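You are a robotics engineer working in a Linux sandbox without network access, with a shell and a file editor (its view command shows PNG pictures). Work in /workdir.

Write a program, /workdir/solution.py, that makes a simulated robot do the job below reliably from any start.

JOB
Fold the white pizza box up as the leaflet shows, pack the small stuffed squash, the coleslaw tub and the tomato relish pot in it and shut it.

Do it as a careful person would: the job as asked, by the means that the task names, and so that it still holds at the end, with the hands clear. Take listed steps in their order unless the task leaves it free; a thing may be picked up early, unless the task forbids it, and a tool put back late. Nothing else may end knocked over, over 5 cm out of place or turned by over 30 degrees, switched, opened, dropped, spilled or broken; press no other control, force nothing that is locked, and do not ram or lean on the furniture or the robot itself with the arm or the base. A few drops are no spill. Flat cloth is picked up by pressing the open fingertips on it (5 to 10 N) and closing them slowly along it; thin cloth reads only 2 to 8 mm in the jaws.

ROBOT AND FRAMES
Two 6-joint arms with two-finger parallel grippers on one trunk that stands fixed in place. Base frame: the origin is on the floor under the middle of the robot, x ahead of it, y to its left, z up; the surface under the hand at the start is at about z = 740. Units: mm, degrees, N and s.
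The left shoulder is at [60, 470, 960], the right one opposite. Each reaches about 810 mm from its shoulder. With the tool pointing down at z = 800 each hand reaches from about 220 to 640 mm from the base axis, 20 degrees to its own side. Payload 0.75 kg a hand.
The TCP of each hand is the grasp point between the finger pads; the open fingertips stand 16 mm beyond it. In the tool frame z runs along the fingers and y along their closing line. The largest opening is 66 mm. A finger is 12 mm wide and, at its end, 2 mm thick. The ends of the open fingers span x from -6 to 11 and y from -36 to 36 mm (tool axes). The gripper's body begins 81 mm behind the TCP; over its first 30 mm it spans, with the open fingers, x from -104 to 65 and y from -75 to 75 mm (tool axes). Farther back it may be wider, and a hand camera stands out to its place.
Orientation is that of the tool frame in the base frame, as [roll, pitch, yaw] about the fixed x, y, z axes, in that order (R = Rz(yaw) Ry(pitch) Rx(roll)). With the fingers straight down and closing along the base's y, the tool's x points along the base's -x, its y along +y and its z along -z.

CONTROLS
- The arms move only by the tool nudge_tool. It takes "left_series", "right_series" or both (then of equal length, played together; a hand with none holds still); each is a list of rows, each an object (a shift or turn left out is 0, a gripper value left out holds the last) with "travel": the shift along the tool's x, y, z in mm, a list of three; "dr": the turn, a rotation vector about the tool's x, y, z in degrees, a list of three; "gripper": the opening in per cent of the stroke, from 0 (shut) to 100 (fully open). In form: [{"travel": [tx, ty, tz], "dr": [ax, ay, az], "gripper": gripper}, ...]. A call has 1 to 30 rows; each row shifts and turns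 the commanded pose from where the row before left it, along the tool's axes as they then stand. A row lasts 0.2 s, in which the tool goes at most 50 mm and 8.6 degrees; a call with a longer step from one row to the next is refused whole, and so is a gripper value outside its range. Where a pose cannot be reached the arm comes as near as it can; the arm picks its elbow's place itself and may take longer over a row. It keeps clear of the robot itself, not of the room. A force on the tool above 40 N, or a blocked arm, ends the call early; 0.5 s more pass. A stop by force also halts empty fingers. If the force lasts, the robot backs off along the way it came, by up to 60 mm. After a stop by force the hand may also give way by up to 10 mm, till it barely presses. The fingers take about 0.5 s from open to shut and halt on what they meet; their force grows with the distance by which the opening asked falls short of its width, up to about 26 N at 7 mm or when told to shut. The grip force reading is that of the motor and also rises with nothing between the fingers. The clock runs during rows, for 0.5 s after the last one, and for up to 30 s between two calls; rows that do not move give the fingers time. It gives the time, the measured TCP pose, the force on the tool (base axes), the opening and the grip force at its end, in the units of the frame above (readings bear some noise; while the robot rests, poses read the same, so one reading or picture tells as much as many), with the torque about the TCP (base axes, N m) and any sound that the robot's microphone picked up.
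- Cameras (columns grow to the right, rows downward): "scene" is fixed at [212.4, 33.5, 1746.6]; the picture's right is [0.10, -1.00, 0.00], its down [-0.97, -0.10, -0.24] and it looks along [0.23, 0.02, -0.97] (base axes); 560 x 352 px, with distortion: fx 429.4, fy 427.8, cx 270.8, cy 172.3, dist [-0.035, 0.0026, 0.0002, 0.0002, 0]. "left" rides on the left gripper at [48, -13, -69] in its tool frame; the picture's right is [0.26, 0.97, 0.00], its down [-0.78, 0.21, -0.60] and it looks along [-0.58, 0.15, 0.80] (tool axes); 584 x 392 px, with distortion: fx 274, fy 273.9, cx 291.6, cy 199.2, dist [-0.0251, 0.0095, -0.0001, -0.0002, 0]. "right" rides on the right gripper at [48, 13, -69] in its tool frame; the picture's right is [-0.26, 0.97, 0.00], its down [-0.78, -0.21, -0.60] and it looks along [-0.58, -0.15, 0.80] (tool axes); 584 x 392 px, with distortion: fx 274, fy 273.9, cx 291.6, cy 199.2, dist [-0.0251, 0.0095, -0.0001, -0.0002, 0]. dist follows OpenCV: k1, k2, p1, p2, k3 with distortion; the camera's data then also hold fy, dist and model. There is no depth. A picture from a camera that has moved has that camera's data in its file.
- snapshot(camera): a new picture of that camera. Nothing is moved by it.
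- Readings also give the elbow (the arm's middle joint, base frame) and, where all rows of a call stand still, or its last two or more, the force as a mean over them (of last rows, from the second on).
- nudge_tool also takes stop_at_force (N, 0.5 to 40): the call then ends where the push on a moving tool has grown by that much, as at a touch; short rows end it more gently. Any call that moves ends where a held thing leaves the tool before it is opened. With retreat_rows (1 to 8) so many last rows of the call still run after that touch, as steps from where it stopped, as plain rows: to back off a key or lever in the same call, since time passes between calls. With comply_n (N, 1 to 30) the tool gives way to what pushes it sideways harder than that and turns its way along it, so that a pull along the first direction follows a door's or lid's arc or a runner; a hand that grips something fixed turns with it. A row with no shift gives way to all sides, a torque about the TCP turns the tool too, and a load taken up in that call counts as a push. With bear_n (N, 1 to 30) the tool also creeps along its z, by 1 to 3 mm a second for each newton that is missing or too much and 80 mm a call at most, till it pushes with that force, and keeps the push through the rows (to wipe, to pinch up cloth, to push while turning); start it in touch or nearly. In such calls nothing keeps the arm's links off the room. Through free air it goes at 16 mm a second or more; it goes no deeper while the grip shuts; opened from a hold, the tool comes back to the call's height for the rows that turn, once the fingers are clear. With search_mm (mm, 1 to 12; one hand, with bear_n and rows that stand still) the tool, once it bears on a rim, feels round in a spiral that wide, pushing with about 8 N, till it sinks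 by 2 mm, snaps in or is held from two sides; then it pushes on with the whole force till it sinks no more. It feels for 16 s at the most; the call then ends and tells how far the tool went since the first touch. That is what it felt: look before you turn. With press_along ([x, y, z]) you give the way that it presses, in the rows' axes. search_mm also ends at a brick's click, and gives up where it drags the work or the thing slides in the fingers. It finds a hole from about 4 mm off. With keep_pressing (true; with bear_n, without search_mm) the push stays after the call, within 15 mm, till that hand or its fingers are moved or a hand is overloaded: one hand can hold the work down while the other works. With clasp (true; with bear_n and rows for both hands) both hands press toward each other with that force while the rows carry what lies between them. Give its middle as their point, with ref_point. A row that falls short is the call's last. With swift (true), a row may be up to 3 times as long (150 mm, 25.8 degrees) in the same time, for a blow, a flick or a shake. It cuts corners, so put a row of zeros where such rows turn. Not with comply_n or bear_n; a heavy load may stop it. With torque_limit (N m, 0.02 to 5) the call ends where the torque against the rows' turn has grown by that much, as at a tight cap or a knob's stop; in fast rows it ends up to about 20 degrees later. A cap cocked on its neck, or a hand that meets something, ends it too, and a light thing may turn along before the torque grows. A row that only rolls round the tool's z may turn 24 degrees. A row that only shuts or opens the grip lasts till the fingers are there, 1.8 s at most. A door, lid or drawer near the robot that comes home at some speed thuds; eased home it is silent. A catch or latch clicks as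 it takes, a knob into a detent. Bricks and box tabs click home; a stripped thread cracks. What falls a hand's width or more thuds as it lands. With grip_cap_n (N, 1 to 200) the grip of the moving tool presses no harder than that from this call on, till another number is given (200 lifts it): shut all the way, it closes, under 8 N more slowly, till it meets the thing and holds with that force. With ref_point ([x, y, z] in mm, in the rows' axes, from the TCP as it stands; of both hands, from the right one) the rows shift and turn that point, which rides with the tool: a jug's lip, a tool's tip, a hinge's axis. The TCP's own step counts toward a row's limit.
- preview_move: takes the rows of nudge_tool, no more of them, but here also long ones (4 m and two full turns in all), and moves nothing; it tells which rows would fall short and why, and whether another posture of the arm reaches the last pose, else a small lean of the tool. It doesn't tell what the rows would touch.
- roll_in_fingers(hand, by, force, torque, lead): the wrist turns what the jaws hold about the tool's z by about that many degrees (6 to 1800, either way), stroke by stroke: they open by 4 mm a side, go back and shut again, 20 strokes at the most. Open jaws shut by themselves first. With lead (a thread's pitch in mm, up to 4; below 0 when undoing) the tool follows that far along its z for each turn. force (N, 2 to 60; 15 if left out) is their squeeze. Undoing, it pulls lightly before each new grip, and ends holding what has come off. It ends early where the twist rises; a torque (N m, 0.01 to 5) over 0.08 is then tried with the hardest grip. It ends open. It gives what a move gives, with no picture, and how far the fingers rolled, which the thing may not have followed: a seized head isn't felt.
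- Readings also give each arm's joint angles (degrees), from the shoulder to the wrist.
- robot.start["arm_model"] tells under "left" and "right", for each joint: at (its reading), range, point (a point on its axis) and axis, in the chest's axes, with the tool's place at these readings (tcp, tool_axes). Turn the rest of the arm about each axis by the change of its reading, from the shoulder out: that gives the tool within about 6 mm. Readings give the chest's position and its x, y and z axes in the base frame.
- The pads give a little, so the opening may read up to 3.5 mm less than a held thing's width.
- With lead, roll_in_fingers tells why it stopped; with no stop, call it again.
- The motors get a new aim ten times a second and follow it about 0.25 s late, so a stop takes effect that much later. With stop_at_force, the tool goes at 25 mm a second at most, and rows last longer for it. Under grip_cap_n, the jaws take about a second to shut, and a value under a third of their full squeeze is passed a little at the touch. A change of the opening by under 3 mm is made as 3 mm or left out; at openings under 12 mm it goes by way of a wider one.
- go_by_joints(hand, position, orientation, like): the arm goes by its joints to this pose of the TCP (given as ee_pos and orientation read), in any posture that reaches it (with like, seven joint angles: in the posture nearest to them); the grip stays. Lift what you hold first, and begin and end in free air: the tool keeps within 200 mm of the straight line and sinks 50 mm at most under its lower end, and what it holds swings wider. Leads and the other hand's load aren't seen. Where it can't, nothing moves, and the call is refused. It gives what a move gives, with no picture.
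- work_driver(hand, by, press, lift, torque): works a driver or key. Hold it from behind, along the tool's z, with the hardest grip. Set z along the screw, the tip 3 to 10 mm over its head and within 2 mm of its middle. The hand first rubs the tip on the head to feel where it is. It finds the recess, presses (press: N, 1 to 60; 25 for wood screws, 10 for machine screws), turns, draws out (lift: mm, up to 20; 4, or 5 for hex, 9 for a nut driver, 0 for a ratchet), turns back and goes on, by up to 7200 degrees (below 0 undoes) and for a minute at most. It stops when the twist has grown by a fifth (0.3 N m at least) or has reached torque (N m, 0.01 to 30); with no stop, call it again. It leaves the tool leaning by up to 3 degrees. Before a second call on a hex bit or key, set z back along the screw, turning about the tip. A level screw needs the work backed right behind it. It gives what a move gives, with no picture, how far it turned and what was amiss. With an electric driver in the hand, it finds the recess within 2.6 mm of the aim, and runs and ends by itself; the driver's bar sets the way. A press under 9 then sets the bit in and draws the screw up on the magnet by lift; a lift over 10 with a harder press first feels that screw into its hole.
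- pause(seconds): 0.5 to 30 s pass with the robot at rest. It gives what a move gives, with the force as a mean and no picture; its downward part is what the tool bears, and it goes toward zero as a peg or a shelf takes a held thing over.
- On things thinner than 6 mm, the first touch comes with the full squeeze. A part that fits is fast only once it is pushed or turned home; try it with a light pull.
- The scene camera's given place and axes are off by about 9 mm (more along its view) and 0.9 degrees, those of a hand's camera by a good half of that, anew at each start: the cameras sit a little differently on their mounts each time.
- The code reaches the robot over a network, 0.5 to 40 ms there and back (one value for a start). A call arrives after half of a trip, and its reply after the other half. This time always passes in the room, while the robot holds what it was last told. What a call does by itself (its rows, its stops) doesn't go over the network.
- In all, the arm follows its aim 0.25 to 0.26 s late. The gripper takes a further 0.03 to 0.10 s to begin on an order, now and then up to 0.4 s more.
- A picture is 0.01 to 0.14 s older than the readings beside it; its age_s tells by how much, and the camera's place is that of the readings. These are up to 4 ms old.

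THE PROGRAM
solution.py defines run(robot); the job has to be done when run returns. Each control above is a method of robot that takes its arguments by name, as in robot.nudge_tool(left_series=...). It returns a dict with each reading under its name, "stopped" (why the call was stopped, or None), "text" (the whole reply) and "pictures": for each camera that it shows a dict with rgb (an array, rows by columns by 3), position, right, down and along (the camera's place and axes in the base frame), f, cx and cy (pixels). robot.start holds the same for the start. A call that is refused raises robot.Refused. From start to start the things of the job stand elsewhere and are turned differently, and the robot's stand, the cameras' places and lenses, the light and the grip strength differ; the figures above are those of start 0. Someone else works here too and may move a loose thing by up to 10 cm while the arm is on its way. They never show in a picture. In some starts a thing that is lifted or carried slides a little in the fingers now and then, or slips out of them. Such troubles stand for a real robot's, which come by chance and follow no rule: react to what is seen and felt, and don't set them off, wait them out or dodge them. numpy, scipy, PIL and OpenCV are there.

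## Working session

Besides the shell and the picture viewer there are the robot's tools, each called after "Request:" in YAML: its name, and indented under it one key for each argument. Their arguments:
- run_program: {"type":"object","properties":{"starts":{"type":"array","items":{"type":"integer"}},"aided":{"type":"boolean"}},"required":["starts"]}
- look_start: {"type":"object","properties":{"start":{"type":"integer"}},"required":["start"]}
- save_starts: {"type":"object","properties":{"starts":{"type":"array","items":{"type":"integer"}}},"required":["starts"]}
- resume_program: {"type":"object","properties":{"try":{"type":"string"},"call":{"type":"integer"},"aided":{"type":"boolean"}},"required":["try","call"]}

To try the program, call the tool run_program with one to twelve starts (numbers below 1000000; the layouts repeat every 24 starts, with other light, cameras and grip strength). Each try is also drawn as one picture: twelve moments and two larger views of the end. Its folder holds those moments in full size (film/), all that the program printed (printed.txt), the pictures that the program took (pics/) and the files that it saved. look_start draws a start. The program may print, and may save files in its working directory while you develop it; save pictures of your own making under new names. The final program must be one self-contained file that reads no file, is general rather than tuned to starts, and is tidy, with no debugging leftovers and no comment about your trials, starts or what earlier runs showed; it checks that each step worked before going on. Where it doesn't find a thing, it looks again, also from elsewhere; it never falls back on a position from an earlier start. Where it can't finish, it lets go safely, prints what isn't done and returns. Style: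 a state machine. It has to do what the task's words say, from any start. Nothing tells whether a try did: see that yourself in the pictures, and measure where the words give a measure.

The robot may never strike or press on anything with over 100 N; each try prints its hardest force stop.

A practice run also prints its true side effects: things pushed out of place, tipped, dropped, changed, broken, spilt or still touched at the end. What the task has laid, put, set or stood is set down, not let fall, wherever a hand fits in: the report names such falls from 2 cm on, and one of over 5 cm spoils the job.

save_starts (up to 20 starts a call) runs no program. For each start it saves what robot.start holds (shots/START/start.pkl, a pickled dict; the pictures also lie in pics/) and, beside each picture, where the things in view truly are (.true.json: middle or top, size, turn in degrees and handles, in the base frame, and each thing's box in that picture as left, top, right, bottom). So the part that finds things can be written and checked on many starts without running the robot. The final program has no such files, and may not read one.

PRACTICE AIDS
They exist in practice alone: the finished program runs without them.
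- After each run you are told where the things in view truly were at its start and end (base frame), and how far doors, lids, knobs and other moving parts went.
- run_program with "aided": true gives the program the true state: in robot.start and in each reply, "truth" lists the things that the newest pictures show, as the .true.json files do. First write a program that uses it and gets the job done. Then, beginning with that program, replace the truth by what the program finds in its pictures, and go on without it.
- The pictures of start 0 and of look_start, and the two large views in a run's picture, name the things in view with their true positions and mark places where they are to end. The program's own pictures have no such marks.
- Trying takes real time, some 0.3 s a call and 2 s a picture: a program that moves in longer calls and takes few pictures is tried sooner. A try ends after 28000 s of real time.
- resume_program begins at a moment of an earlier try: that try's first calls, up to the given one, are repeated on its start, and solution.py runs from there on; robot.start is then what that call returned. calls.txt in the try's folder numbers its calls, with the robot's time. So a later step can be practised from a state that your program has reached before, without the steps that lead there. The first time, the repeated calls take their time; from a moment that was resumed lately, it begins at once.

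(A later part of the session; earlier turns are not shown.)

```bash
cd /workdir; sed -n '833,864p' runs/101_start22/out.txt | sed -E 's/carry_out|<carry_out|<step//g; s/both:[0-9]+<//' | cut -c1-250; echo; n=$(grep -n "STEP Clasp" runs/101_start5/out.txt | tail -1 | cut -d: -f1); sed -n "$((n+8)),$((n+34))p" runs/101_start5/out.txt | sed -E 's/carry_out|<carry_out|<step//g; s/both:[0-9]+<//' | cut -c1-250
```

```text
 STEP Clasp {} margin 23 at [335.6 -193.3] -76 cpu 2.8
   750 travel:430<approach r e [-0.2 -1.1 4.2] tip [180.4 -111.2 229.1] F [1.2 3.4 1.2] op 66.1/0 box 339,-198 -77
  LOOK 163 right 63 0.64 blur 2.0 moved [0.9 0.7] 0.0 err [-4.5 -1.5] 0.5 rise 1.3 [0.3 0.1] wt 82(89)~1.6 iw 96(90)~1.5 bw 51(45)~1.1 nw 38(41)~6.0 fwg 32(40)~2.1 1.2s
   752 travel:430 l e [5.0 -7.6 3.7] tip [-183.3 -120.6 228.7] F [-3.8 -0.3 0.3] op 66.1/0 tub 375,-231,762 t0 B[40.3 27.7] pot 312,-250,758 t0 B[44.6 -38.0] box 339,-198 -77
  LOOK 164 left FAILED box 339,-198 -77
   754 home_in:408 l e [0.3 -2.1 -1.6] tip [-146.0 -103.5 146.0] F [-4.1 0.6 0.3] op 0.0/26 box 339,-198 -77
   755 home_in:412 l e [1.0 0.3 -2.3] tip [-145.4 -101.1 145.3] F [5.9 -1.1 -0.8] op 0.0/26 box 339,-198 -77
   756 home_in:412 l e [-0.1 -0.2 -1.6] tip [-146.4 -101.7 146.0] F [6.3 -0.8 -0.9] op 0.0/26 box 339,-198 -77
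   757 home_in:408 r e [-0.8 1.3 2.6] tip [140.8 -100.7 149.9] F [1.4 1.9 -0.1] op 0.0/26 box 339,-198 -77
   758 home_in:412 r e [-0.2 -1.2 -3.0] tip [141.4 -103.5 144.2] F [-0.6 -0.4 0.9] op 0.0/25 box 339,-198 -77
   759 home_in:412 r e [0.3 0.4 3.2] tip [141.9 -101.6 150.4] F [-0.3 0.4 -2.8] op 0.0/26 box 339,-198 -77
   760 both:1957 l e [1.1 2.2 4.7] tip [-103.1 -86.6 154.1] F [-6.9 0.8 -0.2] op 0.0/26 r e [-4.7 -1.4 1.1] tip [110.3 -81.1 150.4] F [2.0 -3.3 1.2] op 0.0/26 nw=49 fwg=66 squash 318,-152,761 t0 B[-43.7 -9.8] tub 371,-228,762 t0 B[41.0 27.7] pot 307,
   761 both:1957 l e [2.5 -1.6 5.4] tip [-104.7 -20.3 136.3] F [-1.6 -0.3 1.2] op 0.0/26 r e [-10.5 -2.7 -0.2] tip [101.2 -12.8 130.7] F [0.2 -2.2 0.1] op 0.0/26 l=33 fwg=51 box 337,-193 -79
   762 both:1957 l e [3.5 -7.0 8.1] tip [-100.1 -15.5 133.9] F [-4.4 -1.5 1.4] op 0.0/25 r e [-11.0 -2.4 -0.1] tip [96.1 -2.3 125.5] F [-0.2 -2.3 0.7] op 0.0/26 box 337,-193 -79
   763 both:1957 l e [4.4 -7.0 8.2] tip [-95.7 -5.9 128.3] F [-5.0 -0.6 0.3] op 0.0/26 r e [-13.6 -2.4 0.2] tip [88.9 6.8 120.0] F [0.1 -2.7 0.1] op 0.0/26 box 337,-193 -79
   764 both:1957 l e [4.8 -8.1 9.8] tip [-91.7 1.9 123.9] F [-5.1 -1.8 -0.2] op 0.0/25 r e [-15.4 -3.6 -0.1] tip [82.6 13.9 113.8] F [0.1 -3.2 1.1] op 0.0/26 box 337,-193 -79
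   765 both:1957 l e [4.7 -5.5 9.6] tip [-92.5 14.7 115.6] F [-5.6 -0.4 0.6] op 0.0/26 r e [-16.9 -3.7 -0.5] tip [80.6 24.1 105.2] F [0.9 -3.0 -0.1] op 0.0/26 box 337,-193 -79
   766 both:1957 l e [5.7 -6.3 9.9] tip [-91.8 23.4 107.1] F [-5.0 -1.1 1.1] op 0.0/26 r e [-18.1 -2.8 -1.2] tip [78.9 34.3 95.8] F [0.0 -2.5 1.0] op 0.0/26 box 337,-193 -79
   767 both:1957 l e [6.5 -7.0 11.7] tip [-91.4 29.5 99.6] F [-5.3 -1.3 0.9] op 0.0/26 r e [-18.9 -2.4 0.6] tip [77.9 41.3 88.3] F [0.4 -3.5 0.8] op 0.0/26 box 337,-193 -79
   768 both:1957 l e [5.9 -7.3 10.0] tip [-92.0 32.0 88.3] F [-6.2 -1.3 1.3] op 0.0/26 r e [-20.1 -3.6 0.0] tip [76.6 42.9 78.1] F [0.3 -3.4 0.9] op 0.0/26 box 337,-193 -79
   769 both:1957 l e [6.9 -8.6 8.4] tip [-91.1 32.7 76.8] F [-5.1 -1.9 1.0] op 0.0/26 r e [-18.8 -3.3 0.1] tip [77.8 45.1 68.3] F [-0.4 -2.9 0.6] op 0.0/26 box 337,-193 -79
   770 both:1957 l e [7.1 -10.8 8.8] tip [-96.5 32.3 65.1] F [-5.0 -2.0 0.8] op 0.0/26 r e [-19.1 -1.5 0.2] tip [83.1 49.5 56.3] F [-0.4 -2.3 1.4] op 0.0/25 box 337,-193 -79
   771 both:1957 l e [6.9 -10.0 7.8] tip [-103.5 33.3 62.9] F [-7.1 -2.1 -0.5] op 0.0/26 r e [-17.2 -3.7 -4.1] tip [91.9 48.0 51.0] F [-0.5 -0.3 -2.1] op 0.0/26 box 337,-193 -79
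   772 both:1957 l e [7.3 -10.4 7.6] tip [-109.7 33.0 62.4] F [-8.5 -2.3 1.0] op 0.0/26 r e [-18.5 -2.8 -1.8] tip [97.0 49.8 52.8] F [-0.5 0.5 -2.2] op 0.0/26 box 337,-193 -79
   773 both:1957 l e [7.2 -9.4 8.2] tip [-110.5 35.5 53.1] F [-5.0 -2.1 1.0] op 0.0/25 r e [-19.0 0.9 7.3] tip [95.8 55.1 52.0] F [1.8 -9.8 19.0] op 0.0/26 tub 374,-227,762 t0 B[40.1 27.9] pot 310,-243,758 t0 B[43.5 -38.0] box 339,-193 -79
   774 both:1957 l e [6.2 -9.4 7.4] tip [-109.9 35.8 42.1] F [-6.7 -1.9 0.6] op 0.0/26 r e [-21.8 3.6 17.0] tip [94.8 54.7 51.5] F [3.3 -17.1 34.7] op 0.0/26 fs=91 squash 323,-150,761 t0 B[-44.3 -11.0] tub 378,-225,762 t0 B[40.5 27.2] pot 314,-242,75
  STOP stopped in row 2 (right hand): the force on the tool passed its limit at 47 N (the readings are from after the
   775 both:1957 l e [0.0 0.0 0.0] tip [-111.4 34.4 34.8] F [4.6 1.6 -1.1] op 0.0/26 r e [0.0 0.0 0.0] tip [93.6 55.8 52.2] F [-1.0 2.3 8.3] op 0.0/0 ns=91 squash 327,-150,761 t0 B[-44.4 -10.3] tub 383,-224,762 t0 B[40.3 27.7] pot 320,-242,758 t0 B[4
PRINT tuck lid: the lid would not come down
   776 let_go:447<run l e [0.6 -1.9 2.7] tip [-126.7 28.1 136.9] F [5.3 0.5 -1.3] op 66.1/0 squash 329,-159,761 t0 B[-45.2 -10.8] tub 384,-233,762 t0 B[38.6 27.6] pot 320,-251,758 t0 B[42.9 -38.8] box 349,-201 -78
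   777 let_go:447<run r e [1.2 -7.7 -2.0] tip [88.1 45.6 149.5] F [-0.4 1.3 -2.8] op 66.1/0 fs=89 box 350,-202 -78
== tuck_lid call 777 t 1272 cpu 77 angles ns=88 fs=89 nfe=90 ffe=89 nbe=95 fbe=97 fw=90 wt=82 iw=96 bw=60 l=45 nw=38 fwg=32 fl=102

   613 home_in:408 r e [-2.9 4.3 -0.6] tip [142.5 -110.3 146.8] F [2.1 1.8 -0.2] op 0.0/22 box 367,-167 -61
   614 home_in:412 r e [-0.4 1.0 0.5] tip [145.4 -113.7 147.7] F [2.2 2.5 -1.8] op 0.0/22 box 367,-167 -61
   615 both:1957 l e [1.2 1.4 0.8] tip [-101.8 -100.8 150.9] F [-9.3 3.0 -0.7] op 0.0/22 r e [-2.4 -0.4 1.1] tip [110.7 -103.2 151.3] F [2.6 3.1 -1.9] op 0.0/22 l=28 nw=79 fwg=79 box 367,-167 -61
   616 both:1957 l e [1.0 -0.4 -0.3] tip [-101.9 -11.1 130.5] F [6.1 -2.1 -2.1] op 0.0/22 r e [-6.1 0.5 3.0] tip [107.1 -14.7 133.9] F [2.5 -4.1 1.0] op 0.0/22 bw=75 l=36 fwg=84 box 367,-167 -60
   617 both:1957 l e [1.4 1.5 0.8] tip [-97.5 -4.8 126.3] F [2.6 -2.7 -2.9] op 0.0/22 r e [-8.4 1.3 4.1] tip [102.0 -5.8 129.7] F [1.5 -4.6 2.6] op 0.0/21 bw=78 nw=84 fwg=91 squash 341,-132,762 t0 B[-42.9 -9.4] tub 415,-190,762 t0 B[43.7 27.2] pot 35
   618 both:1957 l e [1.0 2.5 2.0] tip [-91.9 1.7 121.9] F [1.9 -1.1 -2.5] op 0.0/22 r e [-7.9 1.8 5.1] tip [101.6 0.3 125.0] F [4.4 -4.8 2.0] op 0.0/22 nw=92 squash 343,-128,762 t0 B[-42.9 -9.4] tub 417,-186,762 t0 B[43.7 27.2] pot 357,-218,758 t0 B
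   619 both:1957 l e [-0.3 -1.5 4.5] tip [-89.6 7.5 118.3] F [-7.3 -0.4 -1.1] op 0.0/22 r e [-1.9 1.7 6.4] tip [104.4 6.9 120.2] F [5.7 -4.3 2.6] op 0.0/22 squash 342,-130,763 t0 B[-41.8 -10.5] box 372,-161 -60
   620 both:1957 l e [0.7 -4.1 3.1] tip [-89.9 17.4 108.9] F [-2.3 -1.3 -1.5] op 0.0/22 r e [-1.7 3.1 5.4] tip [103.4 17.4 111.1] F [6.6 -4.2 2.4] op 0.0/22 l=40 nw=94 pot 359,-220,758 t0 B[42.2 -40.5] box 372,-163 -59
   621 both:1957 l e [1.2 -4.8 4.6] tip [-88.5 27.5 101.6] F [-3.6 -1.0 -1.4] op 0.0/22 r e [-1.2 4.0 6.7] tip [104.8 25.6 103.6] F [6.7 -4.5 2.4] op 0.0/22 squash 342,-132,762 t0 B[-42.2 -9.0] box 372,-163 -58
   622 both:1957 l e [2.4 -4.7 6.7] tip [-87.5 33.0 94.5] F [-6.0 -0.7 -1.3] op 0.0/22 r e [-0.5 4.4 7.2] tip [105.4 31.6 94.8] F [6.8 -4.4 4.1] op 0.0/22 l=44 tub 420,-186,763 t1 B[44.4 27.7] pot 361,-221,759 t1 B[42.8 -40.9] box 373,-163 -58 z742 t
   623 both:1957 l e [1.8 -3.0 6.7] tip [-89.0 35.3 84.8] F [-6.7 0.3 1.2] op 0.0/22 r e [-0.1 4.7 8.3] tip [104.9 35.8 86.2] F [6.6 -4.1 2.8] op 0.0/22 l=49 fwg=90 box 374,-163 -59
   624 both:1957 l e [2.6 -2.0 7.3] tip [-89.4 37.9 75.6] F [-6.7 0.3 0.6] op 0.0/22 r e [0.9 5.1 8.4] tip [104.6 37.8 76.4] F [5.7 -3.5 4.1] op 0.0/22 l=55 squash 345,-133,762 t0 B[-42.0 -9.7] tub 421,-188,762 t0 B[44.3 27.1] box 375,-164 -59
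   625 both:1957 l e [2.8 0.0 6.8] tip [-94.7 42.1 63.0] F [-12.5 -0.8 0.2] op 0.0/22 r e [-0.2 7.5 8.6] tip [109.4 42.2 64.7] F [7.0 2.3 3.9] op 0.0/22 l=62 nw=90 fwg=87 box 375,-164 -59
   626 both:1957 l e [3.3 -0.1 6.2] tip [-100.9 42.8 61.3] F [-10.9 0.5 0.2] op 0.0/22 r e [-1.8 6.9 7.3] tip [114.6 41.9 62.3] F [7.3 3.9 0.8] op 0.0/22 nw=87 box 375,-164 -59
   627 both:1957 l e [4.5 0.2 6.7] tip [-105.7 44.6 61.4] F [-11.1 1.0 0.2] op 0.0/22 r e [-3.3 6.7 7.6] tip [120.1 42.8 62.2] F [6.8 2.0 -1.5] op 0.0/22 box 374,-164 -59
   628 both:1957 l e [4.2 1.0 7.5] tip [-106.5 48.0 52.3] F [-7.9 -0.1 2.6] op 0.0/21 r e [-3.4 9.0 8.7] tip [119.8 47.7 53.4] F [7.6 -3.2 1.7] op 0.0/21 l=66 box 375,-164 -59
   629 both:1957 l e [4.5 1.7 7.6] tip [-106.0 51.4 42.2] F [-6.2 -0.3 2.0] op 0.0/22 r e [-3.0 9.3 8.9] tip [120.2 50.8 43.3] F [5.8 -3.4 2.1] op 0.0/22 l=69 box 375,-164 -59
   630 both:1957 l e [4.4 1.9 7.0] tip [-106.1 53.6 31.0] F [-9.2 0.4 3.8] op 0.0/22 r e [-2.9 9.2 8.4] tip [120.5 52.6 32.3] F [6.7 -2.1 0.9] op 0.0/22 l=74 box 375,-164 -59
   631 both:1957 l e [4.7 1.5 6.9] tip [-105.7 54.0 20.2] F [-5.9 0.5 3.1] op 0.0/22 r e [-3.2 9.8 8.8] tip [120.4 54.1 21.9] F [6.0 -6.6 3.8] op 0.0/22 l=78 box 375,-164 -59
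   632 both:1957 l e [4.9 1.0 11.2] tip [-105.4 53.6 15.8] F [-12.6 0.2 7.5] op 0.0/22 r e [-3.1 11.2 11.3] tip [120.5 55.5 15.7] F [6.6 -6.9 5.8] op 0.0/22 ns=91 l=80 box 375,-164 -59
   633 both:1957 l e [1.6 1.7 -3.4] tip [-129.8 57.5 70.3] F [6.6 -0.6 -1.9] op 0.0/22 r e [5.0 5.4 4.8] tip [150.8 45.8 78.4] F [-0.2 0.7 -3.0] op 0.0/22 box 375,-164 -58
   634 park:436 l e [1.8 -4.9 1.1] tip [-619.0 330.0 251.1] F [0.3 3.0 0.6] op 66.0/0 bw=91 box 375,-164 -58
   635 :1977 r e [5.2 2.4 5.2] tip [150.9 42.9 118.8] F [-0.1 0.4 -1.4] op 66.0/0 box 375,-164 -58
  LOOK 124 right 24 0.84 blur 2.1 moved [-0.1 13.2] 2.1 err [4.3 3.4] -1.1 rise 0.1 [0.1 0.0] l 82(81)~1.3 0.3s
  LOOK 124 right FAILED box 375,-164 -58
   637 travel:430<decide r e [4.1 0.8 2.9] tip [95.2 -133.6 239.6] F [0.2 3.2 0.2] op 66.0/0 box 375,-164 -58
  LOOK 125 right 100 0.86 blur 2.3 moved [2.4 10.8] 2.0 err [6.6 0.9] -1.2 rise 0.6 [0.0 -0.0] l 83(81)~0.5 0.4s
```

```bash
cd /workdir; sed -n '667,833p' runs/101_start22/out.txt | grep -E "LOOK|==" | cut -c1-200; cat dev/sh.py
```

```text
  LOOK 133 left 108 0.88 blur 0.9 moved [0.3 -0.6] -0.3 err [-2.9 3.4] 0.1 rise -0.5 [0.2 -0.1] 0.1s
  LOOK 134 right 69 0.83 blur 1.3 moved [1.9 1.1] -0.1 err [-0.9 5.5] 0.0 rise 0.4 [-0.0 0.3] 0.1s
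  LOOK 135 right 74 0.86 blur 1.2 moved [-0.9 -1.9] 0.2 err [-1.9 2.6] 0.2 rise -0.8 [-0.2 0.2] bw 24(23)~0.9 fwg 50(50)~0.9 0.4s
  LOOK 136 left 46 0.81 blur 3.2 moved [-2.4 15.8] -0.3 err [-4.7 4.2] 0.9 rise -0.1 [-0.0 -0.1] bw 46(48)~7.0 l 30(33)~7.0 nw 38(41)~6.0 fwg 38(40)~6.0 0.4s
  LOOK 137 left 103 0.69 blur 1.5 moved [2.7 -2.1] 0.2 err [-1.9 2.2] 1.1 rise 0.1 [-0.3 -0.0] bw 51(48)~1.6 l 31(33)~1.6 nw 38(41)~6.0 fwg 39(40)~5.3 1.9s
== raise_lid call 637 t 1018 cpu 50 angles ns=89 fs=88 nfe=89 ffe=89 nbe=96 fbe=97 fw=87 wt=83 iw=96 bw=51 l=31 nw=38 fwg=39 fl=103
== pack call 637 t 1018 cpu 50 angles ns=89 fs=88 nfe=89 ffe=89 nbe=96 fbe=97 fw=87 wt=83 iw=96 bw=51 l=31 nw=38 fwg=39 fl=103
  LOOK 143 right 15 0.68 blur 1.8 moved [-0.6 -0.2] 0.1 err [-2.5 2.0] 1.2 rise 0.0 [-0.1 -0.0] nw 38(41)~6.0 fwg 39(40)~5.3 0.6s
  LOOK 144 right 13 0.67 blur 2.4 moved [-0.5 -5.4] -2.1 err [-2.8 2.4] 1.1 rise 0.1 [-0.0 -0.0] bw 51(47)~2.0 nw 38(41)~6.0 fwg 39(40)~5.3 0.6s
  LOOK 145 right 55 0.69 blur 1.3 moved [-0.1 0.2] -0.2 err [-2.9 2.6] 0.8 rise -0.4 [0.1 -0.2] nw 38(41)~6.0 fwg 39(40)~5.3 1.1s
  LOOK 146 right 50 0.68 blur 1.5 moved [3.8 -2.0] -0.4 err [-1.7 2.1] 0.7 rise -0.0 [0.2 -0.2] bw 51(46)~1.9 nw 38(41)~6.0 fwg 39(40)~5.3 1.1s
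  LOOK 148 scene 19 0.75 blur 10.0 moved [-1.9 -0.9] 1.1 err [-3.6 1.1] 1.8 rise 1.1 [-0.7 0.4] nw 40(41)~4.7 fwg 39(40)~5.3 2.0s
== pack call 677 t 1101 cpu 64 angles ns=89 fs=87 nfe=89 ffe=89 nbe=95 fbe=97 fw=88 wt=83 iw=96 bw=51 l=31 nw=38 fwg=39 fl=103
  LOOK 150 scene 20 0.77 blur 10.4 moved [-2.5 -3.0] 0.6 err [-4.1 -1.0] 1.3 rise 0.2 [-0.5 0.3] nw 39(41)~4.5 fwg 39(40)~5.3 0.5s
== pack call 690 t 1119 cpu 65 angles ns=89 fs=87 nfe=89 ffe=89 nbe=95 fbe=97 fw=88 wt=83 iw=96 bw=51 l=31 nw=38 fwg=39 fl=103
  LOOK 151 right 14 0.66 blur 1.7 moved [-0.9 -0.7] 0.4 err [-2.6 1.4] 1.1 rise -0.1 [0.0 -0.0] bw 51(46)~2.0 nw 38(41)~6.0 fwg 39(40)~5.3 0.6s
  LOOK 152 right 27 0.72 blur 2.0 moved [0.9 -2.2] -0.3 err [-2.3 2.2] 0.4 rise -0.3 [-0.2 -0.0] bw 51(46)~2.0 nw 38(41)~6.0 fwg 39(40)~5.3 0.7s
== pack call 705 t 1152 cpu 67 angles ns=88 fs=87 nfe=89 ffe=89 nbe=95 fbe=97 fw=87 wt=83 iw=96 bw=51 l=31 nw=38 fwg=39 fl=103
  LOOK 154 right 30 0.77 blur 1.8 moved [-0.0 -0.3] -0.0 err [-2.3 1.9] 0.3 rise -0.2 [-0.2 -0.1] bw 51(46)~2.0 nw 38(41)~6.0 fwg 39(40)~5.3 0.2s
  LOOK 155 right 20 0.66 blur 1.8 moved [1.7 -3.4] -0.2 err [-2.1 1.1] 1.1 rise 0.1 [-0.1 -0.1] wt 83(87)~2.0 bw 51(46)~2.0 nw 38(41)~6.0 fwg 39(40)~5.3 0.6s
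  LOOK 157 scene 17 0.70 blur 9.6 moved [0.3 -0.7] 0.5 err [-1.8 0.4] 1.7 rise -0.1 [-1.0 0.5] wt 83(87)~1.9 nw 38(41)~4.5 fwg 39(40)~5.3 2.2s
== pack call 729 t 1197 cpu 71 angles ns=88 fs=87 nfe=90 ffe=89 nbe=95 fbe=97 fw=87 wt=83 iw=96 bw=51 l=31 nw=38 fwg=39 fl=103
== tuck_lid call 731 t 1202 cpu 71 angles ns=88 fs=87 nfe=90 ffe=89 nbe=95 fbe=97 fw=87 wt=83 iw=96 bw=51 l=31 nw=38 fwg=39 fl=103
  LOOK 159 right 27 0.72 blur 2.3 moved [-0.6 0.4] 0.2 err [-2.7 1.5] 1.3 rise -0.1 [-0.2 -0.0] wt 82(87)~2.0 bw 51(46)~2.0 nw 38(41)~6.0 fwg 39(40)~5.3 0.7s
  LOOK 160 right 31 0.75 blur 1.8 moved [7.2 0.6] 1.3 err [-4.5 -2.2] 0.4 rise 0.0 [-0.1 0.2] wt 82(88)~2.0 iw 96(91)~2.0 bw 51(45)~2.0 nw 38(41)~6.0 fwg 39(40)~5.3 0.7s
  LOOK 161 right 34 0.78 blur 1.3 moved [-0.7 0.3] -0.1 err [-5.1 -1.9] 0.3 rise 1.0 [0.1 0.3] wt 82(88)~2.0 iw 96(91)~2.0 bw 51(45)~2.0 nw 38(41)~6.0 fwg 39(40)~5.3 0.2s
  LOOK 162 right 32 0.80 blur 1.7 moved [0.0 3.9] 0.1 err [-5.4 -2.3] 0.5 rise -0.2 [0.1 0.0] wt 82(89)~2.0 iw 96(90)~2.0 bw 51(45)~2.0 nw 38(41)~6.0 fwg 39(40)~5.3 0.3s
# sh.py RUN n... : redo the fits of logged shots, draw them
from core import *
import pickle,sys,glob,time
from PIL import Image
np.set_printoptions(precision=1,suppress=True,linewidth=200)
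def load(run):
    d=glob.glob('../runs/%s*'%run)[0]; return d,pickle.load(open(d+'/shots.pkl','rb'))
def view_of(d,s):
    f=[x for x in sorted(glob.glob(d+'/pics/*.png'),key=lambda x:int(x.split('/')[-1].split('_')[0])) if '/000_' not in x][s['n']-1:]
    pic=dict(s['lens'],rgb=np.array(Image.open(f[0]).convert('RGB'))); return View(pic,s['eye'],s['axes'],s['pivot'])
def draw(fit,k=2):
    v=fit.view; im=cv2.resize(v.rgb,None,fx=k,fy=k); e=Edges(v,fit.box); o,w,ins=e.measure(v,2)
    for p,ww,i in zip(v.pixels(e.points),w,ins): cv2.circle(im,tuple(np.int32(p*k+.5)),2,(0,0,255) if not i else (0,200,0) if ww>.3 else (255,0,0),-1)
    return im[::-1,::-1]
if __name__=='__main__':
    d,S=load(sys.argv[1]); ims=[]
    for n in sys.argv[2:]:
        s=[s for s in S if s['n']==int(n)][-1]; v=view_of(d,s); b=Box(*s['box']); b=b._replace(doubts=np.maximum(b.doubts,np.where(b.angles>5,2,.7)))
        f=max((locate(v,b,db) for db in s['doubts']),key=lambda f:f.score); t=Box(*s['truth'])
        print(n,'%.0f %.2f'%(f.score,f.share),t.local(f.box.centre),'%.1f'%(f.box.yaw-t.yaw),'\n exp',b.angles.round(),'\n fit',f.box.angles.round(),'\n tru',t.angles.round()); ims.append(draw(f))
    while len(ims)%2 and len(ims)>1: ims.append(ims[-1]*0)
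    ims=[cv2.resize(i,(1168,784)) for i in ims]
    im=ims[0] if len(ims)==1 else np.vstack([np.hstack(ims[i:i+2]) for i in range(0,len(ims),2)])
    Image.fromarray(im if len(ims)==1 else cv2.resize(im,None,fx=.65,fy=.65,interpolation=cv2.INTER_AREA)).save('../v/m.png')
```

```bash
cd /workdir; cat src/c_card.py; sed -n '1,264p' src/d_see.py
```

```text
# ---------------------------------------------------------------- the box

CARD = 2.8
SIDE_X, WALL_Y, EAR_Y, WALL = 101.5, 86.6, 83.3, 49.0
LID_X, LID_LENGTH = 97.3, 163.1
(BASE, NEAR_SIDE, FAR_SIDE, NEAR_FRONT_EAR, FAR_FRONT_EAR, NEAR_BACK_EAR, FAR_BACK_EAR,
 FRONT, TOP, INNER, BACK, LID, NEAR_WING, FAR_WING, FLAP) = range(15)
SIDES = {-1: NEAR_SIDE, 1: FAR_SIDE}
WINGS = {-1: NEAR_WING, 1: FAR_WING}
EARS = {(-1, 1): NEAR_FRONT_EAR, (1, 1): FAR_FRONT_EAR, (-1, -1): NEAR_BACK_EAR, (1, -1): FAR_BACK_EAR}


class Panel(NamedTuple):
    """A panel of the flat blank: x points away from the robot and y to the front wall."""
    parent: int
    crease: np.ndarray
    out: np.ndarray
    outline: np.ndarray


def blank():
    def panel(parent, crease, out, outline, sx=1):
        flip = vec(sx, 1, 1)
        return Panel(parent, vec(*crease, CARD / 2) * flip, out * flip, (np.array(outline) * flip[:2])[::sx])

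    def strip(near, near_y, far, far_y):
        return [(near, near_y), (far, far_y), (-far, far_y), (-near, near_y)]

    def pair(parent, crease, out, outline):
        return [panel(parent[sx] if isinstance(parent, dict) else parent, crease, out, outline, sx)
                for sx in (-1, 1)]

    return [
        panel(BASE, (0, 0), X, strip(SIDE_X, -WALL_Y, SIDE_X, WALL_Y)),
        *pair(BASE, (SIDE_X, 0), X, [(SIDE_X, -EAR_Y), (150.1, -EAR_Y), (150.1, EAR_Y), (SIDE_X, EAR_Y)]),
        *pair(SIDES, (126, EAR_Y), Y, [(104.4, EAR_Y), (148.2, EAR_Y), (148.2, 122), (138.2, 142.4), (104.4, 142.4)]),
        *pair(SIDES, (126, -EAR_Y), -Y,
              [(104.4, -140.1), (138.3, -140.1), (148.2, -120), (148.2, -EAR_Y), (104.4, -EAR_Y)]),
        panel(BASE, (0, WALL_Y), Y, strip(SIDE_X, WALL_Y, SIDE_X, 135.6)),
        panel(FRONT, (0, 135.6), Y, strip(98.5, 135.6, 98.1, 142.4)),
        panel(TOP, (0, 142.4), Y, strip(98.1, 142.4, 95.7, 188.6)),
        panel(BASE, (0, -WALL_Y), -Y, strip(SIDE_X, -135.6, SIDE_X, -WALL_Y)),
        panel(BACK, (0, -135.6), -Y, strip(LID_X, -298.7, LID_X, -135.6)),
        *pair(LID, (LID_X, -232), X, [(LID_X, -292), (137.5, -276), (137.5, -186.5), (128.5, -169.5), (121, -158),
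                                      (113, -149.5), (105, -144.5), (LID_X, -142.6)]),
        panel(LID, (0, -298.7), -Y, strip(80.4, -339.2, 92, -298.7))]


PANELS = blank()
TABS = [np.array([(39, 188.6), (73, 188.6), (73, 191.5), (39, 191.5)])[::sx] * (sx, 1) for sx in (-1, 1)]
SLOTS = [np.array([(38, 77), (38, 81.5), (74, 81.5), (74, 77)])[::sx] * (sx, 1) for sx in (-1, 1)]


def carried_by():
    """Which panels (rows) each crease (columns) carries."""
    table = np.eye(len(PANELS))
    for index, panel in enumerate(PANELS):
        table[index] = np.maximum(table[index], table[panel.parent])
    table[:, BASE] = 0
    return table


CARRIED = carried_by()


class Box(NamedTuple):
    """Where the box lies, how far each crease is bent, and how well that is known."""
    centre: np.ndarray
    yaw: float
    angles: np.ndarray = np.zeros(len(PANELS))
    doubts: np.ndarray = np.full(len(PANELS), .7)

    @property
    def axes(self):
        return about(2, self.yaw)

    def at(self, *point):
        return self.centre + self.axes @ vec(*point)

    def local(self, point):
        return (point - self.centre) @ self.axes

    def holds(self, point):
        return np.all(np.abs(self.local(point)[:2]) < (SIDE_X, WALL_Y))

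    def bent(self, panel, angle, doubt):
        angles, doubts = self.angles.copy(), self.doubts.copy()
        angles[panel], doubts[panel] = angle, doubt
        return self._replace(angles=angles, doubts=doubts)

    def moved(self, shift, spin=0, pivot=None):
        pivot = self.centre if pivot is None else vec(*pivot[:2], TABLE)
        centre = pivot + about(2, spin) @ (self.centre - pivot) + vec(*shift[:2], 0)
        return self._replace(centre=centre, yaw=self.yaw + spin)

    def frames(self):
        """Origin and axes that take each panel from the flat blank to where it is."""
        bends = turn(np.cross([panel.out for panel in PANELS], Z) * self.angles[:, None])
        origins, axes = [self.centre], [self.axes]
        for panel, bend in zip(PANELS[1:], bends[1:]):
            origins.append(origins[panel.parent] + axes[panel.parent] @ (panel.crease - bend @ panel.crease))
            axes.append(axes[panel.parent] @ bend)
        return np.array(origins), np.array(axes)


def front_stands(box):
    return box.angles[FRONT] > 80


def front_locked(box):
    return box.angles[[FRONT, TOP, INNER]].sum() > 255


def lid_angle(box):
    return box.angles[BACK] + box.angles[LID]


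class Sheet:
    """The card as convex plates, with points along their edges and across their faces."""

    PLANES = 10

    def __init__(self):
        plates = list(enumerate(panel.outline for panel in PANELS)) + [(INNER, tab) for tab in TABS]
        self.owner = np.array([index for index, _ in plates])
        planes, marks, spots = [], [], []
        for index, outline in plates:
            sides = []
            for a, b in self._sides(outline):
                crease = self._crease(index, a, b)
                out = np.cross(unit(b - a), Z)
                sides.append((*out, out @ a, crease is None))
                for point in self._along(a, b):
                    marks.append((index, BASE, *point, *unit(b - a)))
                    if crease != index:
                        marks.append((index, crease or BASE, *(point + CARD * Z), *unit(b - a)))
            planes.append(([(*Z, CARD, 0), (*-Z, 0, 0)] + sides * 2)[:self.PLANES])
            middle = outline.mean(0)
            spots += [(index, *(middle + share * (corner - middle)), CARD / 2)
                      for corner in outline for share in (.4, .8) if np.ptp(outline, axis=0).min() > 20]
        self.first_slot = len(marks)
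        marks += [(BASE, BASE, *(point + CARD * Z), *unit(b - a))
                  for slot in SLOTS for a, b in self._sides(slot) for point in self._along(a, b)]
        planes, marks, spots = np.array(planes), np.array(marks), np.array(spots)
        self.normals, self.offsets, self.cut = planes[..., :3], planes[..., 3], planes[..., 4] > 0
        self.panel, self.valley = marks[:, 0].astype(int), marks[:, 1].astype(int)
        self.points, self.tangents = marks[:, 2:5], marks[:, 5:]
        self.spot_panel, self.spots = spots[:, 0].astype(int), spots[:, 1:]

    @staticmethod
    def _sides(outline):
        corners = np.column_stack([outline, np.zeros(len(outline))])
        return zip(corners, np.roll(corners, -1, 0))

    @staticmethod
    def _along(a, b):
        count = int(round(norm(b - a) / 8))
        return [a + (b - a) * (k + .5) / count for k in range(count)]

    @staticmethod
    def _crease(index, a, b):
        """The panel whose crease runs along this side, if any."""
        for other, panel in enumerate(PANELS):
            if other != BASE and index in (other, panel.parent):
                if max(abs((end - panel.crease) @ panel.out) for end in (a, b)) < .1:
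                    return other
        return None

    def shades(self, frames, eye, rays):
        """How far each ray goes until it meets card, and about how dark the card looks there."""
        origins, axes = frames[0][self.owner], frames[1][self.owner]
        normals = np.einsum("kij,kmj->kmi", axes, self.normals)
        room = self.offsets - np.einsum("kmi,ki->km", normals, eye - origins)
        rate = np.einsum("kmi,ni->mkn", normals.astype("f4"), rays.astype("f4"), optimize=True) + np.float32(1e-9)
        reach = room.T[..., None].astype("f4") / rate
        entries = np.where(rate < 0, reach, np.float32(-1))
        entry = entries.max(0)
        entry[(entry > np.where(rate > 0, reach, np.float32(1e9)).min(0)) | (entry < 0)] = 1e9
        plate, each = entry.argmin(0), np.arange(len(rays))
        plane = entries[:, plate, each].argmax(0)
        upward = normals[plate, np.minimum(plane, 1), 2]
        return entry[plate, each], np.where(self.cut[plate, plane], 1.3, np.minimum(.55 * (1 - upward), .75))


SHEET = Sheet()


# ---------------------------------------------------------------- seeing the box

class View:
    """A picture freed of distortion, with its camera's place in the room."""

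    DIRECTIONS = 16

    def __init__(self, picture, eye, axes, pivot):
        self.eye, self.axes, self.pivot = eye, axes, pivot
        self.focal, self.middle = vec(picture["f"], picture["fy"]), vec(picture["cx"], picture["cy"])
        lens = np.array([[picture["f"], 0, picture["cx"]], [0, picture["fy"], picture["cy"]], [0, 0, 1]])
        self.rgb = cv2.undistort(np.asarray(picture["rgb"], np.uint8), lens, vec(*picture["dist"]))
        self.size = vec(*self.rgb.shape[1::-1])
        smooth = cv2.GaussianBlur(self.rgb.astype("f4"), (0, 0), .8)
        self.colour = smooth * (200 / np.percentile(smooth.reshape(-1, 3)[::7], 97, axis=0)).astype("f4")
        red, green, blue = cv2.split(self.colour)
        self.green = (green - red) / (green + red + 20) / .08
        shade = -np.log(blue + 15) / .3
        self.channels = shade, self.green, np.maximum(self.green, -.3) + .6 * shade
        self.dark = np.maximum(red, green) < 66
        self.covered = cv2.morphologyEx(self.dark.astype("f4"), cv2.MORPH_OPEN, np.ones((8, 8), "u1"))
        self.hidden = cv2.dilate(self.covered, np.ones((9, 9), "u1"))
        for mask in (self.covered, self.hidden):
            mask[:3] = mask[-3:] = mask[:, :3] = mask[:, -3:] = 1
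        self._votes = {}

    def pixels(self, points):
        seen = (points - self.eye) @ self.axes
        return seen[..., :2] / np.maximum(seen[..., 2:], 1) * self.focal + self.middle

    def rays(self, pixels):
        flat = (pixels - self.middle) / self.focal
        return unit(np.concatenate([flat, np.ones_like(flat[..., :1])], -1)) @ self.axes.T

    def on_level(self, pixels, height):
        rays = self.rays(pixels)
        return self.eye + rays * (height - self.eye[2]) / np.minimum(rays[..., 2:], -1e-3)

    def nudged(self, rise, tilt):
        """The same picture with the camera raised, and tilted about its pivot."""
        other, spin = copy.copy(self), turn([*tilt, 0])
        other.pivot = self.pivot + rise * Z
        other.eye, other.axes = other.pivot + spin @ (self.eye - self.pivot), spin @ self.axes
        return other

    def carried(self, seen, known):
        """The same picture with the camera moved so that the box, as it was seen, lies where it is known to."""
        other = copy.copy(self)
        other.eye, other.pivot = known.at(*seen.local(self.eye)), known.at(*seen.local(self.pivot))
        other.axes = known.axes @ seen.axes.T @ self.axes
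        return other

    @staticmethod
    def sample(image, pixels):
        parts = np.array_split(pixels.astype("f4").reshape(1, -1, 2), pixels.size // 60000 + 1, axis=1)
        values = [cv2.remap(image, part, None, cv2.INTER_LINEAR, borderMode=cv2.BORDER_REPLICATE) for part in parts if part.size]
        return np.hstack(values or [[]]).reshape(pixels.shape[:-1])

    def votes(self, slack):
        """Half-size maps of how well an edge of each kind and direction, or a face, fits within some pixels."""
        if slack not in self._votes:
            disc = cv2.getStructuringElement(cv2.MORPH_ELLIPSE, (slack | 1, slack | 1))
            clear, maps = 1 - self.hidden[::2, ::2], []
            for channel in self.channels:
                dx, dy = (cv2.Sobel(cv2.pyrDown(channel), cv2.CV_32F, *d, scale=.25) for d in ((1, 0), (0, 1)))
                for angle in np.arange(self.DIRECTIONS) * 360 / self.DIRECTIONS:
                    c, s = float(cosd(angle)), float(sind(angle))
                    step = np.clip(2.2 * (c * dx + s * dy - 1.4 * np.abs(c * dy - s * dx)) - .2, 0, 1) * clear
                    maps.append((cv2.blur(cv2.dilate(step, disc), (3, 3)) - .35) * clear)
            maps.append(-cv2.erode((self.green[::2, ::2] > .6) * clear, disc))
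            self._votes[slack] = np.array(maps, "f4")
        return self._votes[slack]


class Edges:
    """The edges of the box that a view should show, each with the way its picture gets greener or darker."""

    def __init__(self, view, box):
        self.frames = origins, axes = box.frames()
        inward = np.array([panel.out for panel in PANELS]) * np.tan(np.radians(np.clip(box.angles, 0, 130) / 2))[:, None]
        flat = SHEET.points - CARD / 2 * inward[SHEET.valley]
        points = origins[SHEET.panel] + np.einsum("nij,nj->ni", axes[SHEET.panel], flat)
        pixels = view.pixels(points)
        index = np.flatnonzero(np.all((pixels > -40) & (pixels < view.size + 40), 1)
                               & ((points - view.eye) @ view.axes[:, 2] > 40))
        points, pixels = points[index], pixels[index]
        along = view.pixels(points + np.einsum("nij,nj->ni", axes[SHEET.panel[index]], SHEET.tangents[index])) - pixels
        normals = unit(along[:, ::-1] * [1, -1] + 1e-9)
        distance = norm(points - view.eye)
        aside = normals * np.maximum(.7 * view.focal[0] / distance, .6)[:, None]
        reach, shade = SHEET.shades(self.frames, view.eye, view.rays(np.concatenate([pixels + aside, pixels - aside])))
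        reach, shade = reach.reshape(2, -1), shade.reshape(2, -1)
        rim = reach.max(0) > 1e8
        step = np.where(rim, np.sign(reach[0] - reach[1]), shade[0] - shade[1])
        slot = index >= SHEET.first_slot
        step[slot] = -1
        keep = (np.abs(reach.min(0) - distance) < 5) & (np.abs(step) > .15) & ~(slot & rim)
        bright = np.where(step > 0, shade[1], shade[0]) < .1
        self.points, self.panel, self.channel = points[keep], SHEET.panel[index][keep], (rim * (1 + bright))[keep]
        self.normals = (normals * np.sign(step)[:, None])[keep]
        self.weights = (np.minimum(norm(along), 1) * np.where(rim, 1, np.minimum(.8 * np.abs(step), .6)))[keep]

    def measure(self, view, window):
        """How far each edge lies from its place along its normal, how clear it is, and whether it is in sight."""
        pixels = view.pixels(self.points)
        steps = np.arange(-window - 2, window + 2.1, .5)
        line = pixels[:, None] + steps[:, None] * self.normals[:, None]
        along = self.normals[:, None, ::-1] * [1.5, -1.5]
        profile = np.choose(self.channel[:, None], [sum(view.sample(channel, line + k * along) for k in (-1, 0, 1)) / 3
                                                    for channel in view.channels])
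        clear = view.sample(view.hidden, line)[:, 3:-3] < .5
        rise, steps = (profile[:, 6:] - profile[:, :-6]) * clear, steps[3:-3]
        before, peak, after = rise[:, :-2], rise[:, 1:-1], rise[:, 2:]
        worth = (peak >= before) * (peak > after) * (before != 0) * (after != 0) * np.clip(2.5 * peak - .3, 0, 1)
        each, best = np.arange(len(pixels)), np.argmax(worth * np.exp(-(steps[1:-1] / window) ** 2), 1)
        a, b, c = before[each, best], peak[each, best], after[each, best]
        offsets = steps[1:-1][best] + .25 * np.clip((a - c) / np.minimum(a - 2 * b + c, -1e-6), -1, 1)
        return offsets, worth[each, best], clear[:, len(steps) // 2]

    def slopes(self, view, pivot):
        """Pixels along the normals for each mm or degree of the box's place, the camera's error and the creases."""
        seen = (self.points - view.eye) @ view.axes
        scaled = self.normals * view.focal / seen[:, 2:]
        pull = np.column_stack([scaled, -(scaled * seen[:, :2]).sum(1) / seen[:, 2]]) @ view.axes.T
        origins, axes = self.frames
        creases = origins + np.einsum("kij,kj->ki", axes, [panel.crease for panel in PANELS])
        hinges = np.einsum("kij,kj->ki", axes, np.cross([panel.out for panel in PANELS], Z))
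        bends = (np.cross(self.points[:, None] - creases, pull[:, None]) * hinges).sum(2) * CARRIED[self.panel]
        turns = np.column_stack([np.cross(self.points - pivot, pull)[:, 2],
                                 -np.cross(self.points - view.pivot, pull)[:, :2], bends])
        return np.column_stack([pull * [1, 1, -1], np.radians(turns)])


class Fit(NamedTuple):
    """The box and the corrected view that explain a picture."""
    box: Box
    view: View
    score: float
    share: float  # of the edges in sight, those that were found
    blur: float  # how unsure the box's place is under the view's pivot
    found: np.ndarray  # for each panel, the found and the missed edges
    missed: np.ndarray

    def good(self):
        return self.share > .62 and self.score > 12


def refine(view, expected, start, doubt, windows=(7, 5, 3, 2.5, 2)):
    """Draw the box onto the edges near it. doubt: of its place and yaw, and of the camera's height and tilt."""
    place, yaw, rise, tilt = doubt
    spread = np.concatenate([[place, place, rise, yaw, tilt, tilt], expected.doubts])
    pivot = vec(*view.pivot[:2], TABLE)
    change = np.concatenate([(start.at(*expected.local(pivot)) - pivot)[:2], [0, start.yaw - expected.yaw, 0, 0],
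                             start.angles - expected.angles])

    def state():
        box = expected.moved(change[:2], change[3], pivot)._replace(angles=expected.angles + change[6:])
        return box, view.nudged(change[2], change[4:6])

    for window in windows:
        box, seen = state()
        edges = Edges(seen, box)
        if len(edges.points) < 5:
            return Fit(box, seen, -np.inf, 0, np.inf, *np.zeros((2, len(PANELS))))
        offsets, worth, in_sight = edges.measure(seen, window)
        slopes, step = edges.slopes(seen, pivot + vec(*change[:2], 0)), np.zeros(len(change))
        for scale in (.7 * window, .45 * window, .3 * window):
            weights = edges.weights * worth / (1 + ((offsets - slopes @ step) / scale) ** 2) ** 2 / .8 ** 2
            normal = slopes.T @ (slopes * weights[:, None]) + np.diag(spread ** -2.)
            step = np.linalg.solve(normal, slopes.T @ (weights * offsets) - change / spread ** 2)
        change = change + step
    box, seen = state()
    left = np.sqrt(np.diag(np.linalg.inv(normal)))
    hits = worth / (1 + ((offsets - slopes @ step) / 1.3) ** 4)
    found, missed = (np.bincount(edges.panel, edges.weights * in_sight * w, len(PANELS)) for w in (hits, 1 - hits))
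    score = found.sum() - .5 * missed.sum() - np.log1p((change / spread) ** 2 / 2).sum()
    return Fit(box._replace(doubts=left[6:]), seen, score, found.sum() / (found.sum() + missed.sum() + 1),
               norm(left[:2]), found, missed)


def search(view, box, reach, spin, pitch):
    """The best place for a box of this shape within some mm and degrees, tried pitch mm apart, and its score."""
    edges = Edges(view, box)
    spots = edges.frames[0][SHEET.spot_panel] + np.einsum("nij,nj->ni", edges.frames[1][SHEET.spot_panel], SHEET.spots)
    if len(edges.points) < 5:
        return -np.inf, box
    pivot = np.average(edges.points, 0, edges.weights)
    votes = view.votes(int(np.clip(pitch * view.focal[0] / norm(pivot - view.eye) * .8, 2, 15)))
    heading = np.round(atand(*edges.normals.T[::-1]) * View.DIRECTIONS / 360).astype(int) % View.DIRECTIONS
    layers = np.concatenate([heading + View.DIRECTIONS * edges.channel, np.full(len(spots), len(votes) - 1)])
    weights = np.concatenate([edges.weights, np.ones(len(spots))]).astype("f4")
    points = np.concatenate([edges.points, spots])
    steps = pitch * np.arange(-int(reach / pitch), int(reach / pitch) + 1)
    shifts = np.array([(x, y, 0) for x in steps for y in steps if np.hypot(x, y) <= reach + pitch / 2])
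    moves, results = (shifts @ view.axes).astype("f4")[:, None], []
    for angle in pitch / 2 * np.arange(-int(2 * spin / pitch), int(2 * spin / pitch) + 1):
        seen = ((pivot + (points - pivot) @ about(2, angle).T - view.eye) @ view.axes).astype("f4")
        depth = np.maximum(seen[:, 2] + moves[..., 2], 1)
        column, row = (np.clip((seen[:, k] + moves[..., k]) / depth * float(view.focal[k] / 2) + float(view.middle[k] / 2 + .5),
                               0, votes.shape[2 - k] - 1).astype("i4") for k in (0, 1))
        scores = votes[layers, row, column] @ weights
        results.append((scores.max(), box.moved(shifts[scores.argmax()], angle, pivot)))
    return max(results, key=lambda result: result[0])


def locate(view, expected, doubt):
    """Find the box in a view: a search over its place and its least known creases, then a fine fit."""
    place, yaw = doubt[:2]
    unsure = [panel for panel in np.argsort(-expected.doubts) if expected.doubts[panel] > 3]

    def bendings(box, panel, pitch):
        reach = int(2.2 * expected.doubts[panel] / pitch)
        angles = expected.angles[panel] + pitch * np.arange(-reach, reach + 1)
        return [box.bent(panel, angle, expected.doubts[panel]) for angle in angles if angle > min(expected.angles[panel], 0) - pitch]

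    def ranked(results):
        return [box for _, box in sorted(results, key=lambda result: -result[0])]

    pitch = float(np.clip(place / 2.5, 3, 10))
    shapes = bendings(expected, unsure[0], 10) if unsure else [expected]
    turns = 12 * np.arange(-int(yaw / 6), int(yaw / 6) + 1)
    starts = ranked(search(view, shape.moved(NOWHERE, angle), 2.5 * place, min(2.5 * yaw, 7 if len(turns) > 1 else 15), pitch)
                    for shape in shapes for angle in turns)
    fits = []
    for box in starts[:3]:
        if pitch > 5:
            box = search(view, box, pitch, pitch / 2, 3)[1]
        for panel in sorted(unsure):
            box = ranked(search(view, shape, 0, 0, 4) for shape in bendings(box, panel, 5))[0]
        fits.append(refine(view, expected, box, doubt))
    return max(fits, key=lambda fit: fit.score)


def camera_mount(side, picture):
    """Where a hand's camera sits in the tool frame, from the outlines of the open fingers against the card."""
    eye, axes = nominal_mount(side)
    view, marks = View(picture, eye, axes, NOWHERE), []
    for s in (-1, 1):
        inner, outer, end = vec(-1.8, s * 33, 14.6), vec(8, s * 35.1, 14.6), vec(8, s * 33, 14.6)
        for corner, run, out in ((inner, vec(-.365, s * .101, -1), -X), (outer, vec(.201, s * .434, -1), X)):
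            marks += [(corner + t * run, run, out) for t in np.linspace(3, 35, 9)]
        marks += [(inner + t * (end - inner), X, Z) for t in np.linspace(.2, .7, 5)]
    points, runs, outs = np.swapaxes(marks, 0, 1)
    bright = cv2.GaussianBlur(view.rgb[..., 1].astype("f4"), (0, 0), .7)

    def project(error):
        view.eye, view.axes = eye + error[:3], axes @ turn(error[3:])
        return view.pixels(points)

    error = np.zeros(6)
    for window, scale in ((45, 10), (30, 5), (15, 3), (8, 1.5), (4, .5), (3, .3)):
        pixels = project(error)
        normals = unit((view.pixels(points + .1 * runs) - pixels)[:, ::-1] * [1, -1])
        normals *= np.sign(((view.pixels(points + .1 * outs) - pixels) * normals).sum(1))[:, None]
        steps = np.arange(-window - 2, window + 2.1, .25)
        profile = view.sample(bright, pixels[:, None] + steps[:, None] * normals[:, None])
        rise = (profile[:, 12:-4] - profile[:, 4:-12]) * (profile[:, :-16] < .55 * profile[:, 16:])
        found, clear = pixels + steps[8:-8][rise.argmax(1)][:, None] * normals, rise.max(1) > 15
        error = least_squares(lambda e: np.concatenate([((project(e) - found) * normals).sum(1) * clear, e[:3] * .1, e[3:] * 2]),
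                              error, loss="cauchy", f_scale=scale).x
    agreed = np.mean(clear & (norm(project(error) - found) < 1.2))
    return agreed, (view.eye, view.axes)
```

```bash
cd /workdir; sed -n '/== pack/,$p' runs/101_start8/out.txt | grep -E "^==|PRINT|STEP|CARRY|STOP|SPOT|pot " | sed -E 's/angles.*//; s/np.float64//g' | cut -c1-230 | head -60
```

```text
== pack call 607 t 975 cpu 48 
  SPOT 131 scene relish pot 1.00 [249.5 152.0 750.0] 0 level 750.0 err [0.5 0.0] 5
  SPOT 131 scene coleslaw tub 1.00 [326.0 145.5 750.0] 0 level 750.0 err [0.0 -0.5] 5
  SPOT 131 scene squash 0.81 [442.0 134.5 750.0] 174 level 750.0 err [-4.0 -2.5] -2
 NOSTEP Pack
 STEP Pack {'pick': Grip(side=-1, heading=(-5.657750562170804), tilt=27, roll=0), 'place': Grip(side=-1, heading=-90, tilt=27, roll=0)} margin 40 at [338.9 -117.7] -0 cpu 0.0
  SPOT 132 left coleslaw tub 0.91 [330.1 147.6 748.9] 0 level 750.0 err [4.1 1.6] 5
== pack call 622 t 1006 cpu 54 
 CARRY Slide [-55.0 83.6 28.0] [338.9 -117.7] -0 -> [338.9 -77.7] -0
 STEP Pack {'pick': Grip(side=-1, heading=(353.5), tilt=14, roll=-9), 'place': Grip(side=-1, heading=-90, tilt=14, roll=-9)} margin 40 at [335.1 -80.0] -1 cpu 1.5
  SPOT 136 left squash 0.99 [444.2 136.4 752.9] 175 level 750.0 err [-1.8 -0.6] 0
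== pack call 645 t 1052 cpu 56 
  SPOT 138 left relish pot 0.94 [251.0 151.4 749.4] 0 level 750.0 err [2.0 -0.6] 5
   651 carry:2191<carry_out l e [-1.0 -0.0 -0.6] tip [48.6 220.1 34.0] F [-3.7 2.6 -0.5] op 37.6/6 pot 384,146,781 t0 B[49.0 227.0] box 335,-81 0
   652 carry:2191<set_down l e [0.1 -0.2 0.7] tip [49.5 220.1 20.2] F [-2.2 2.3 1.2] op 37.6/6 pot 385,145,767 t1 B[50.0 226.0] box 335,-81 0
   653 set_down:2198<carry_out l e [1.8 -1.9 0.9] tip [51.4 218.2 20.5] F [-0.6 1.1 1.9] op 65.8/0 pot 385,145,765 t0 B[50.0 226.0] box 335,-81 0
== pack call 654 t 1067 cpu 57 
PRINT pack: the relish pot is out of reach
== pack call 655 t 1070 cpu 57 
  SPOT 139 scene relish pot 0.30 [322.5 -32.5 750.0] 0 level None err [-62.5 -177.5] 5
  SPOT 140 left relish pot 0.28 [247.8 232.5 735.1] 0 level None err [-137.2 87.5] 5
  SPOT 141 left relish pot 0.55 [362.1 238.4 754.8] 0 level None err [-22.9 93.4] 5
  SPOT 142 left relish pot 0.52 [273.0 237.7 735.4] 0 level None err [-112.0 92.7] 5
  SPOT 143 left relish pot 0.33 [256.2 -14.0 750.0] 0 level None err [-128.8 -159.0] 5
  SPOT 144 right relish pot 0.31 [298.0 -170.9 755.0] 0 level None err [-87.0 -315.9] 5
  SPOT 145 right relish pot 0.24 [372.0 -269.0 752.0] 0 level None err [-13.0 -414.0] 5
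PRINT pack: some of the food is not to be seen
== pack call 670 t 1095 cpu 58 
  SPOT 146 scene relish pot 1.00 [384.5 144.0 750.0] 0 level 750.0 err [-0.5 -1.0] 5
PRINT pack: the relish pot is out of reach
== pack call 672 t 1097 cpu 58 
  SPOT 147 scene relish pot 0.28 [322.5 -32.5 750.0] 0 level None err [-62.5 -177.5] 5
  SPOT 148 left relish pot 0.27 [252.3 232.7 746.0] 0 level None err [-132.7 87.7] 5
  SPOT 149 left relish pot 0.54 [362.6 239.2 755.8] 0 level None err [-22.4 94.2] 5
  SPOT 150 left relish pot 0.46 [271.7 239.7 740.3] 0 level None err [-113.3 94.7] 5
  SPOT 151 left relish pot 0.34 [256.6 -13.2 751.0] 0 level None err [-128.4 -158.2] 5
  SPOT 152 right relish pot 0.29 [297.9 -172.4 755.0] 0 level None err [-87.1 -317.4] 5
  SPOT 153 right relish pot 0.22 [370.7 -265.8 735.2] 0 level None err [-14.3 -410.8] 5
PRINT pack: some of the food is not to be seen
== pack call 686 t 1118 cpu 59 
  SPOT 154 scene relish pot 1.00 [384.5 144.0 750.0] 0 level 750.0 err [-0.5 -1.0] 5
PRINT pack: the relish pot is out of reach
== pack call 688 t 1120 cpu 60 
  SPOT 155 scene relish pot 0.27 [323.0 -32.5 750.0] 0 level None err [-62.0 -177.5] 5
  SPOT 156 left relish pot 0.27 [136.5 93.8 750.0] 0 level None err [-248.5 -51.2] 5
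  SPOT 157 left relish pot 0.54 [362.1 238.9 754.8] 0 level None err [-22.9 93.9] 5
  SPOT 158 left relish pot 0.50 [280.9 237.6 737.3] 0 level None err [-104.1 92.6] 5
  SPOT 159 left relish pot 0.32 [256.4 -13.1 752.8] 0 level None err [-128.6 -158.1] 5
  SPOT 160 right relish pot 0.30 [225.6 -180.9 755.0] 0 level None err [-159.4 -325.9] 5
  SPOT 161 right relish pot 0.23 [373.5 -268.8 748.0] 0 level None err [-11.5 -413.8] 5
PRINT pack: some of the food is not to be seen
== pack call 702 t 1141 cpu 60 
  SPOT 162 scene relish pot 1.00 [384.5 144.0 750.0] 0 level 750.0 err [-0.5 -1.0] 5
PRINT pack: the relish pot is out of reach
== pack call 704 t 1143 cpu 61 
  SPOT 163 scene relish pot 0.28 [322.5 -32.5 750.0] 0 level None err [-62.5 -177.5] 5
  SPOT 164 left relish pot 0.29 [246.6 232.4 735.2] 0 level None err [-138.4 87.4] 5
  SPOT 165 left relish pot 0.54 [363.6 239.2 755.8] 0 level None err [-21.4 94.2] 5
  SPOT 166 left relish pot 0.51 [280.5 237.2 735.4] 0 level None err [-104.5 92.2] 5
  SPOT 167 left relish pot 0.30 [256.5 -13.4 751.9] 0 level None err [-128.5 -158.4] 5
```

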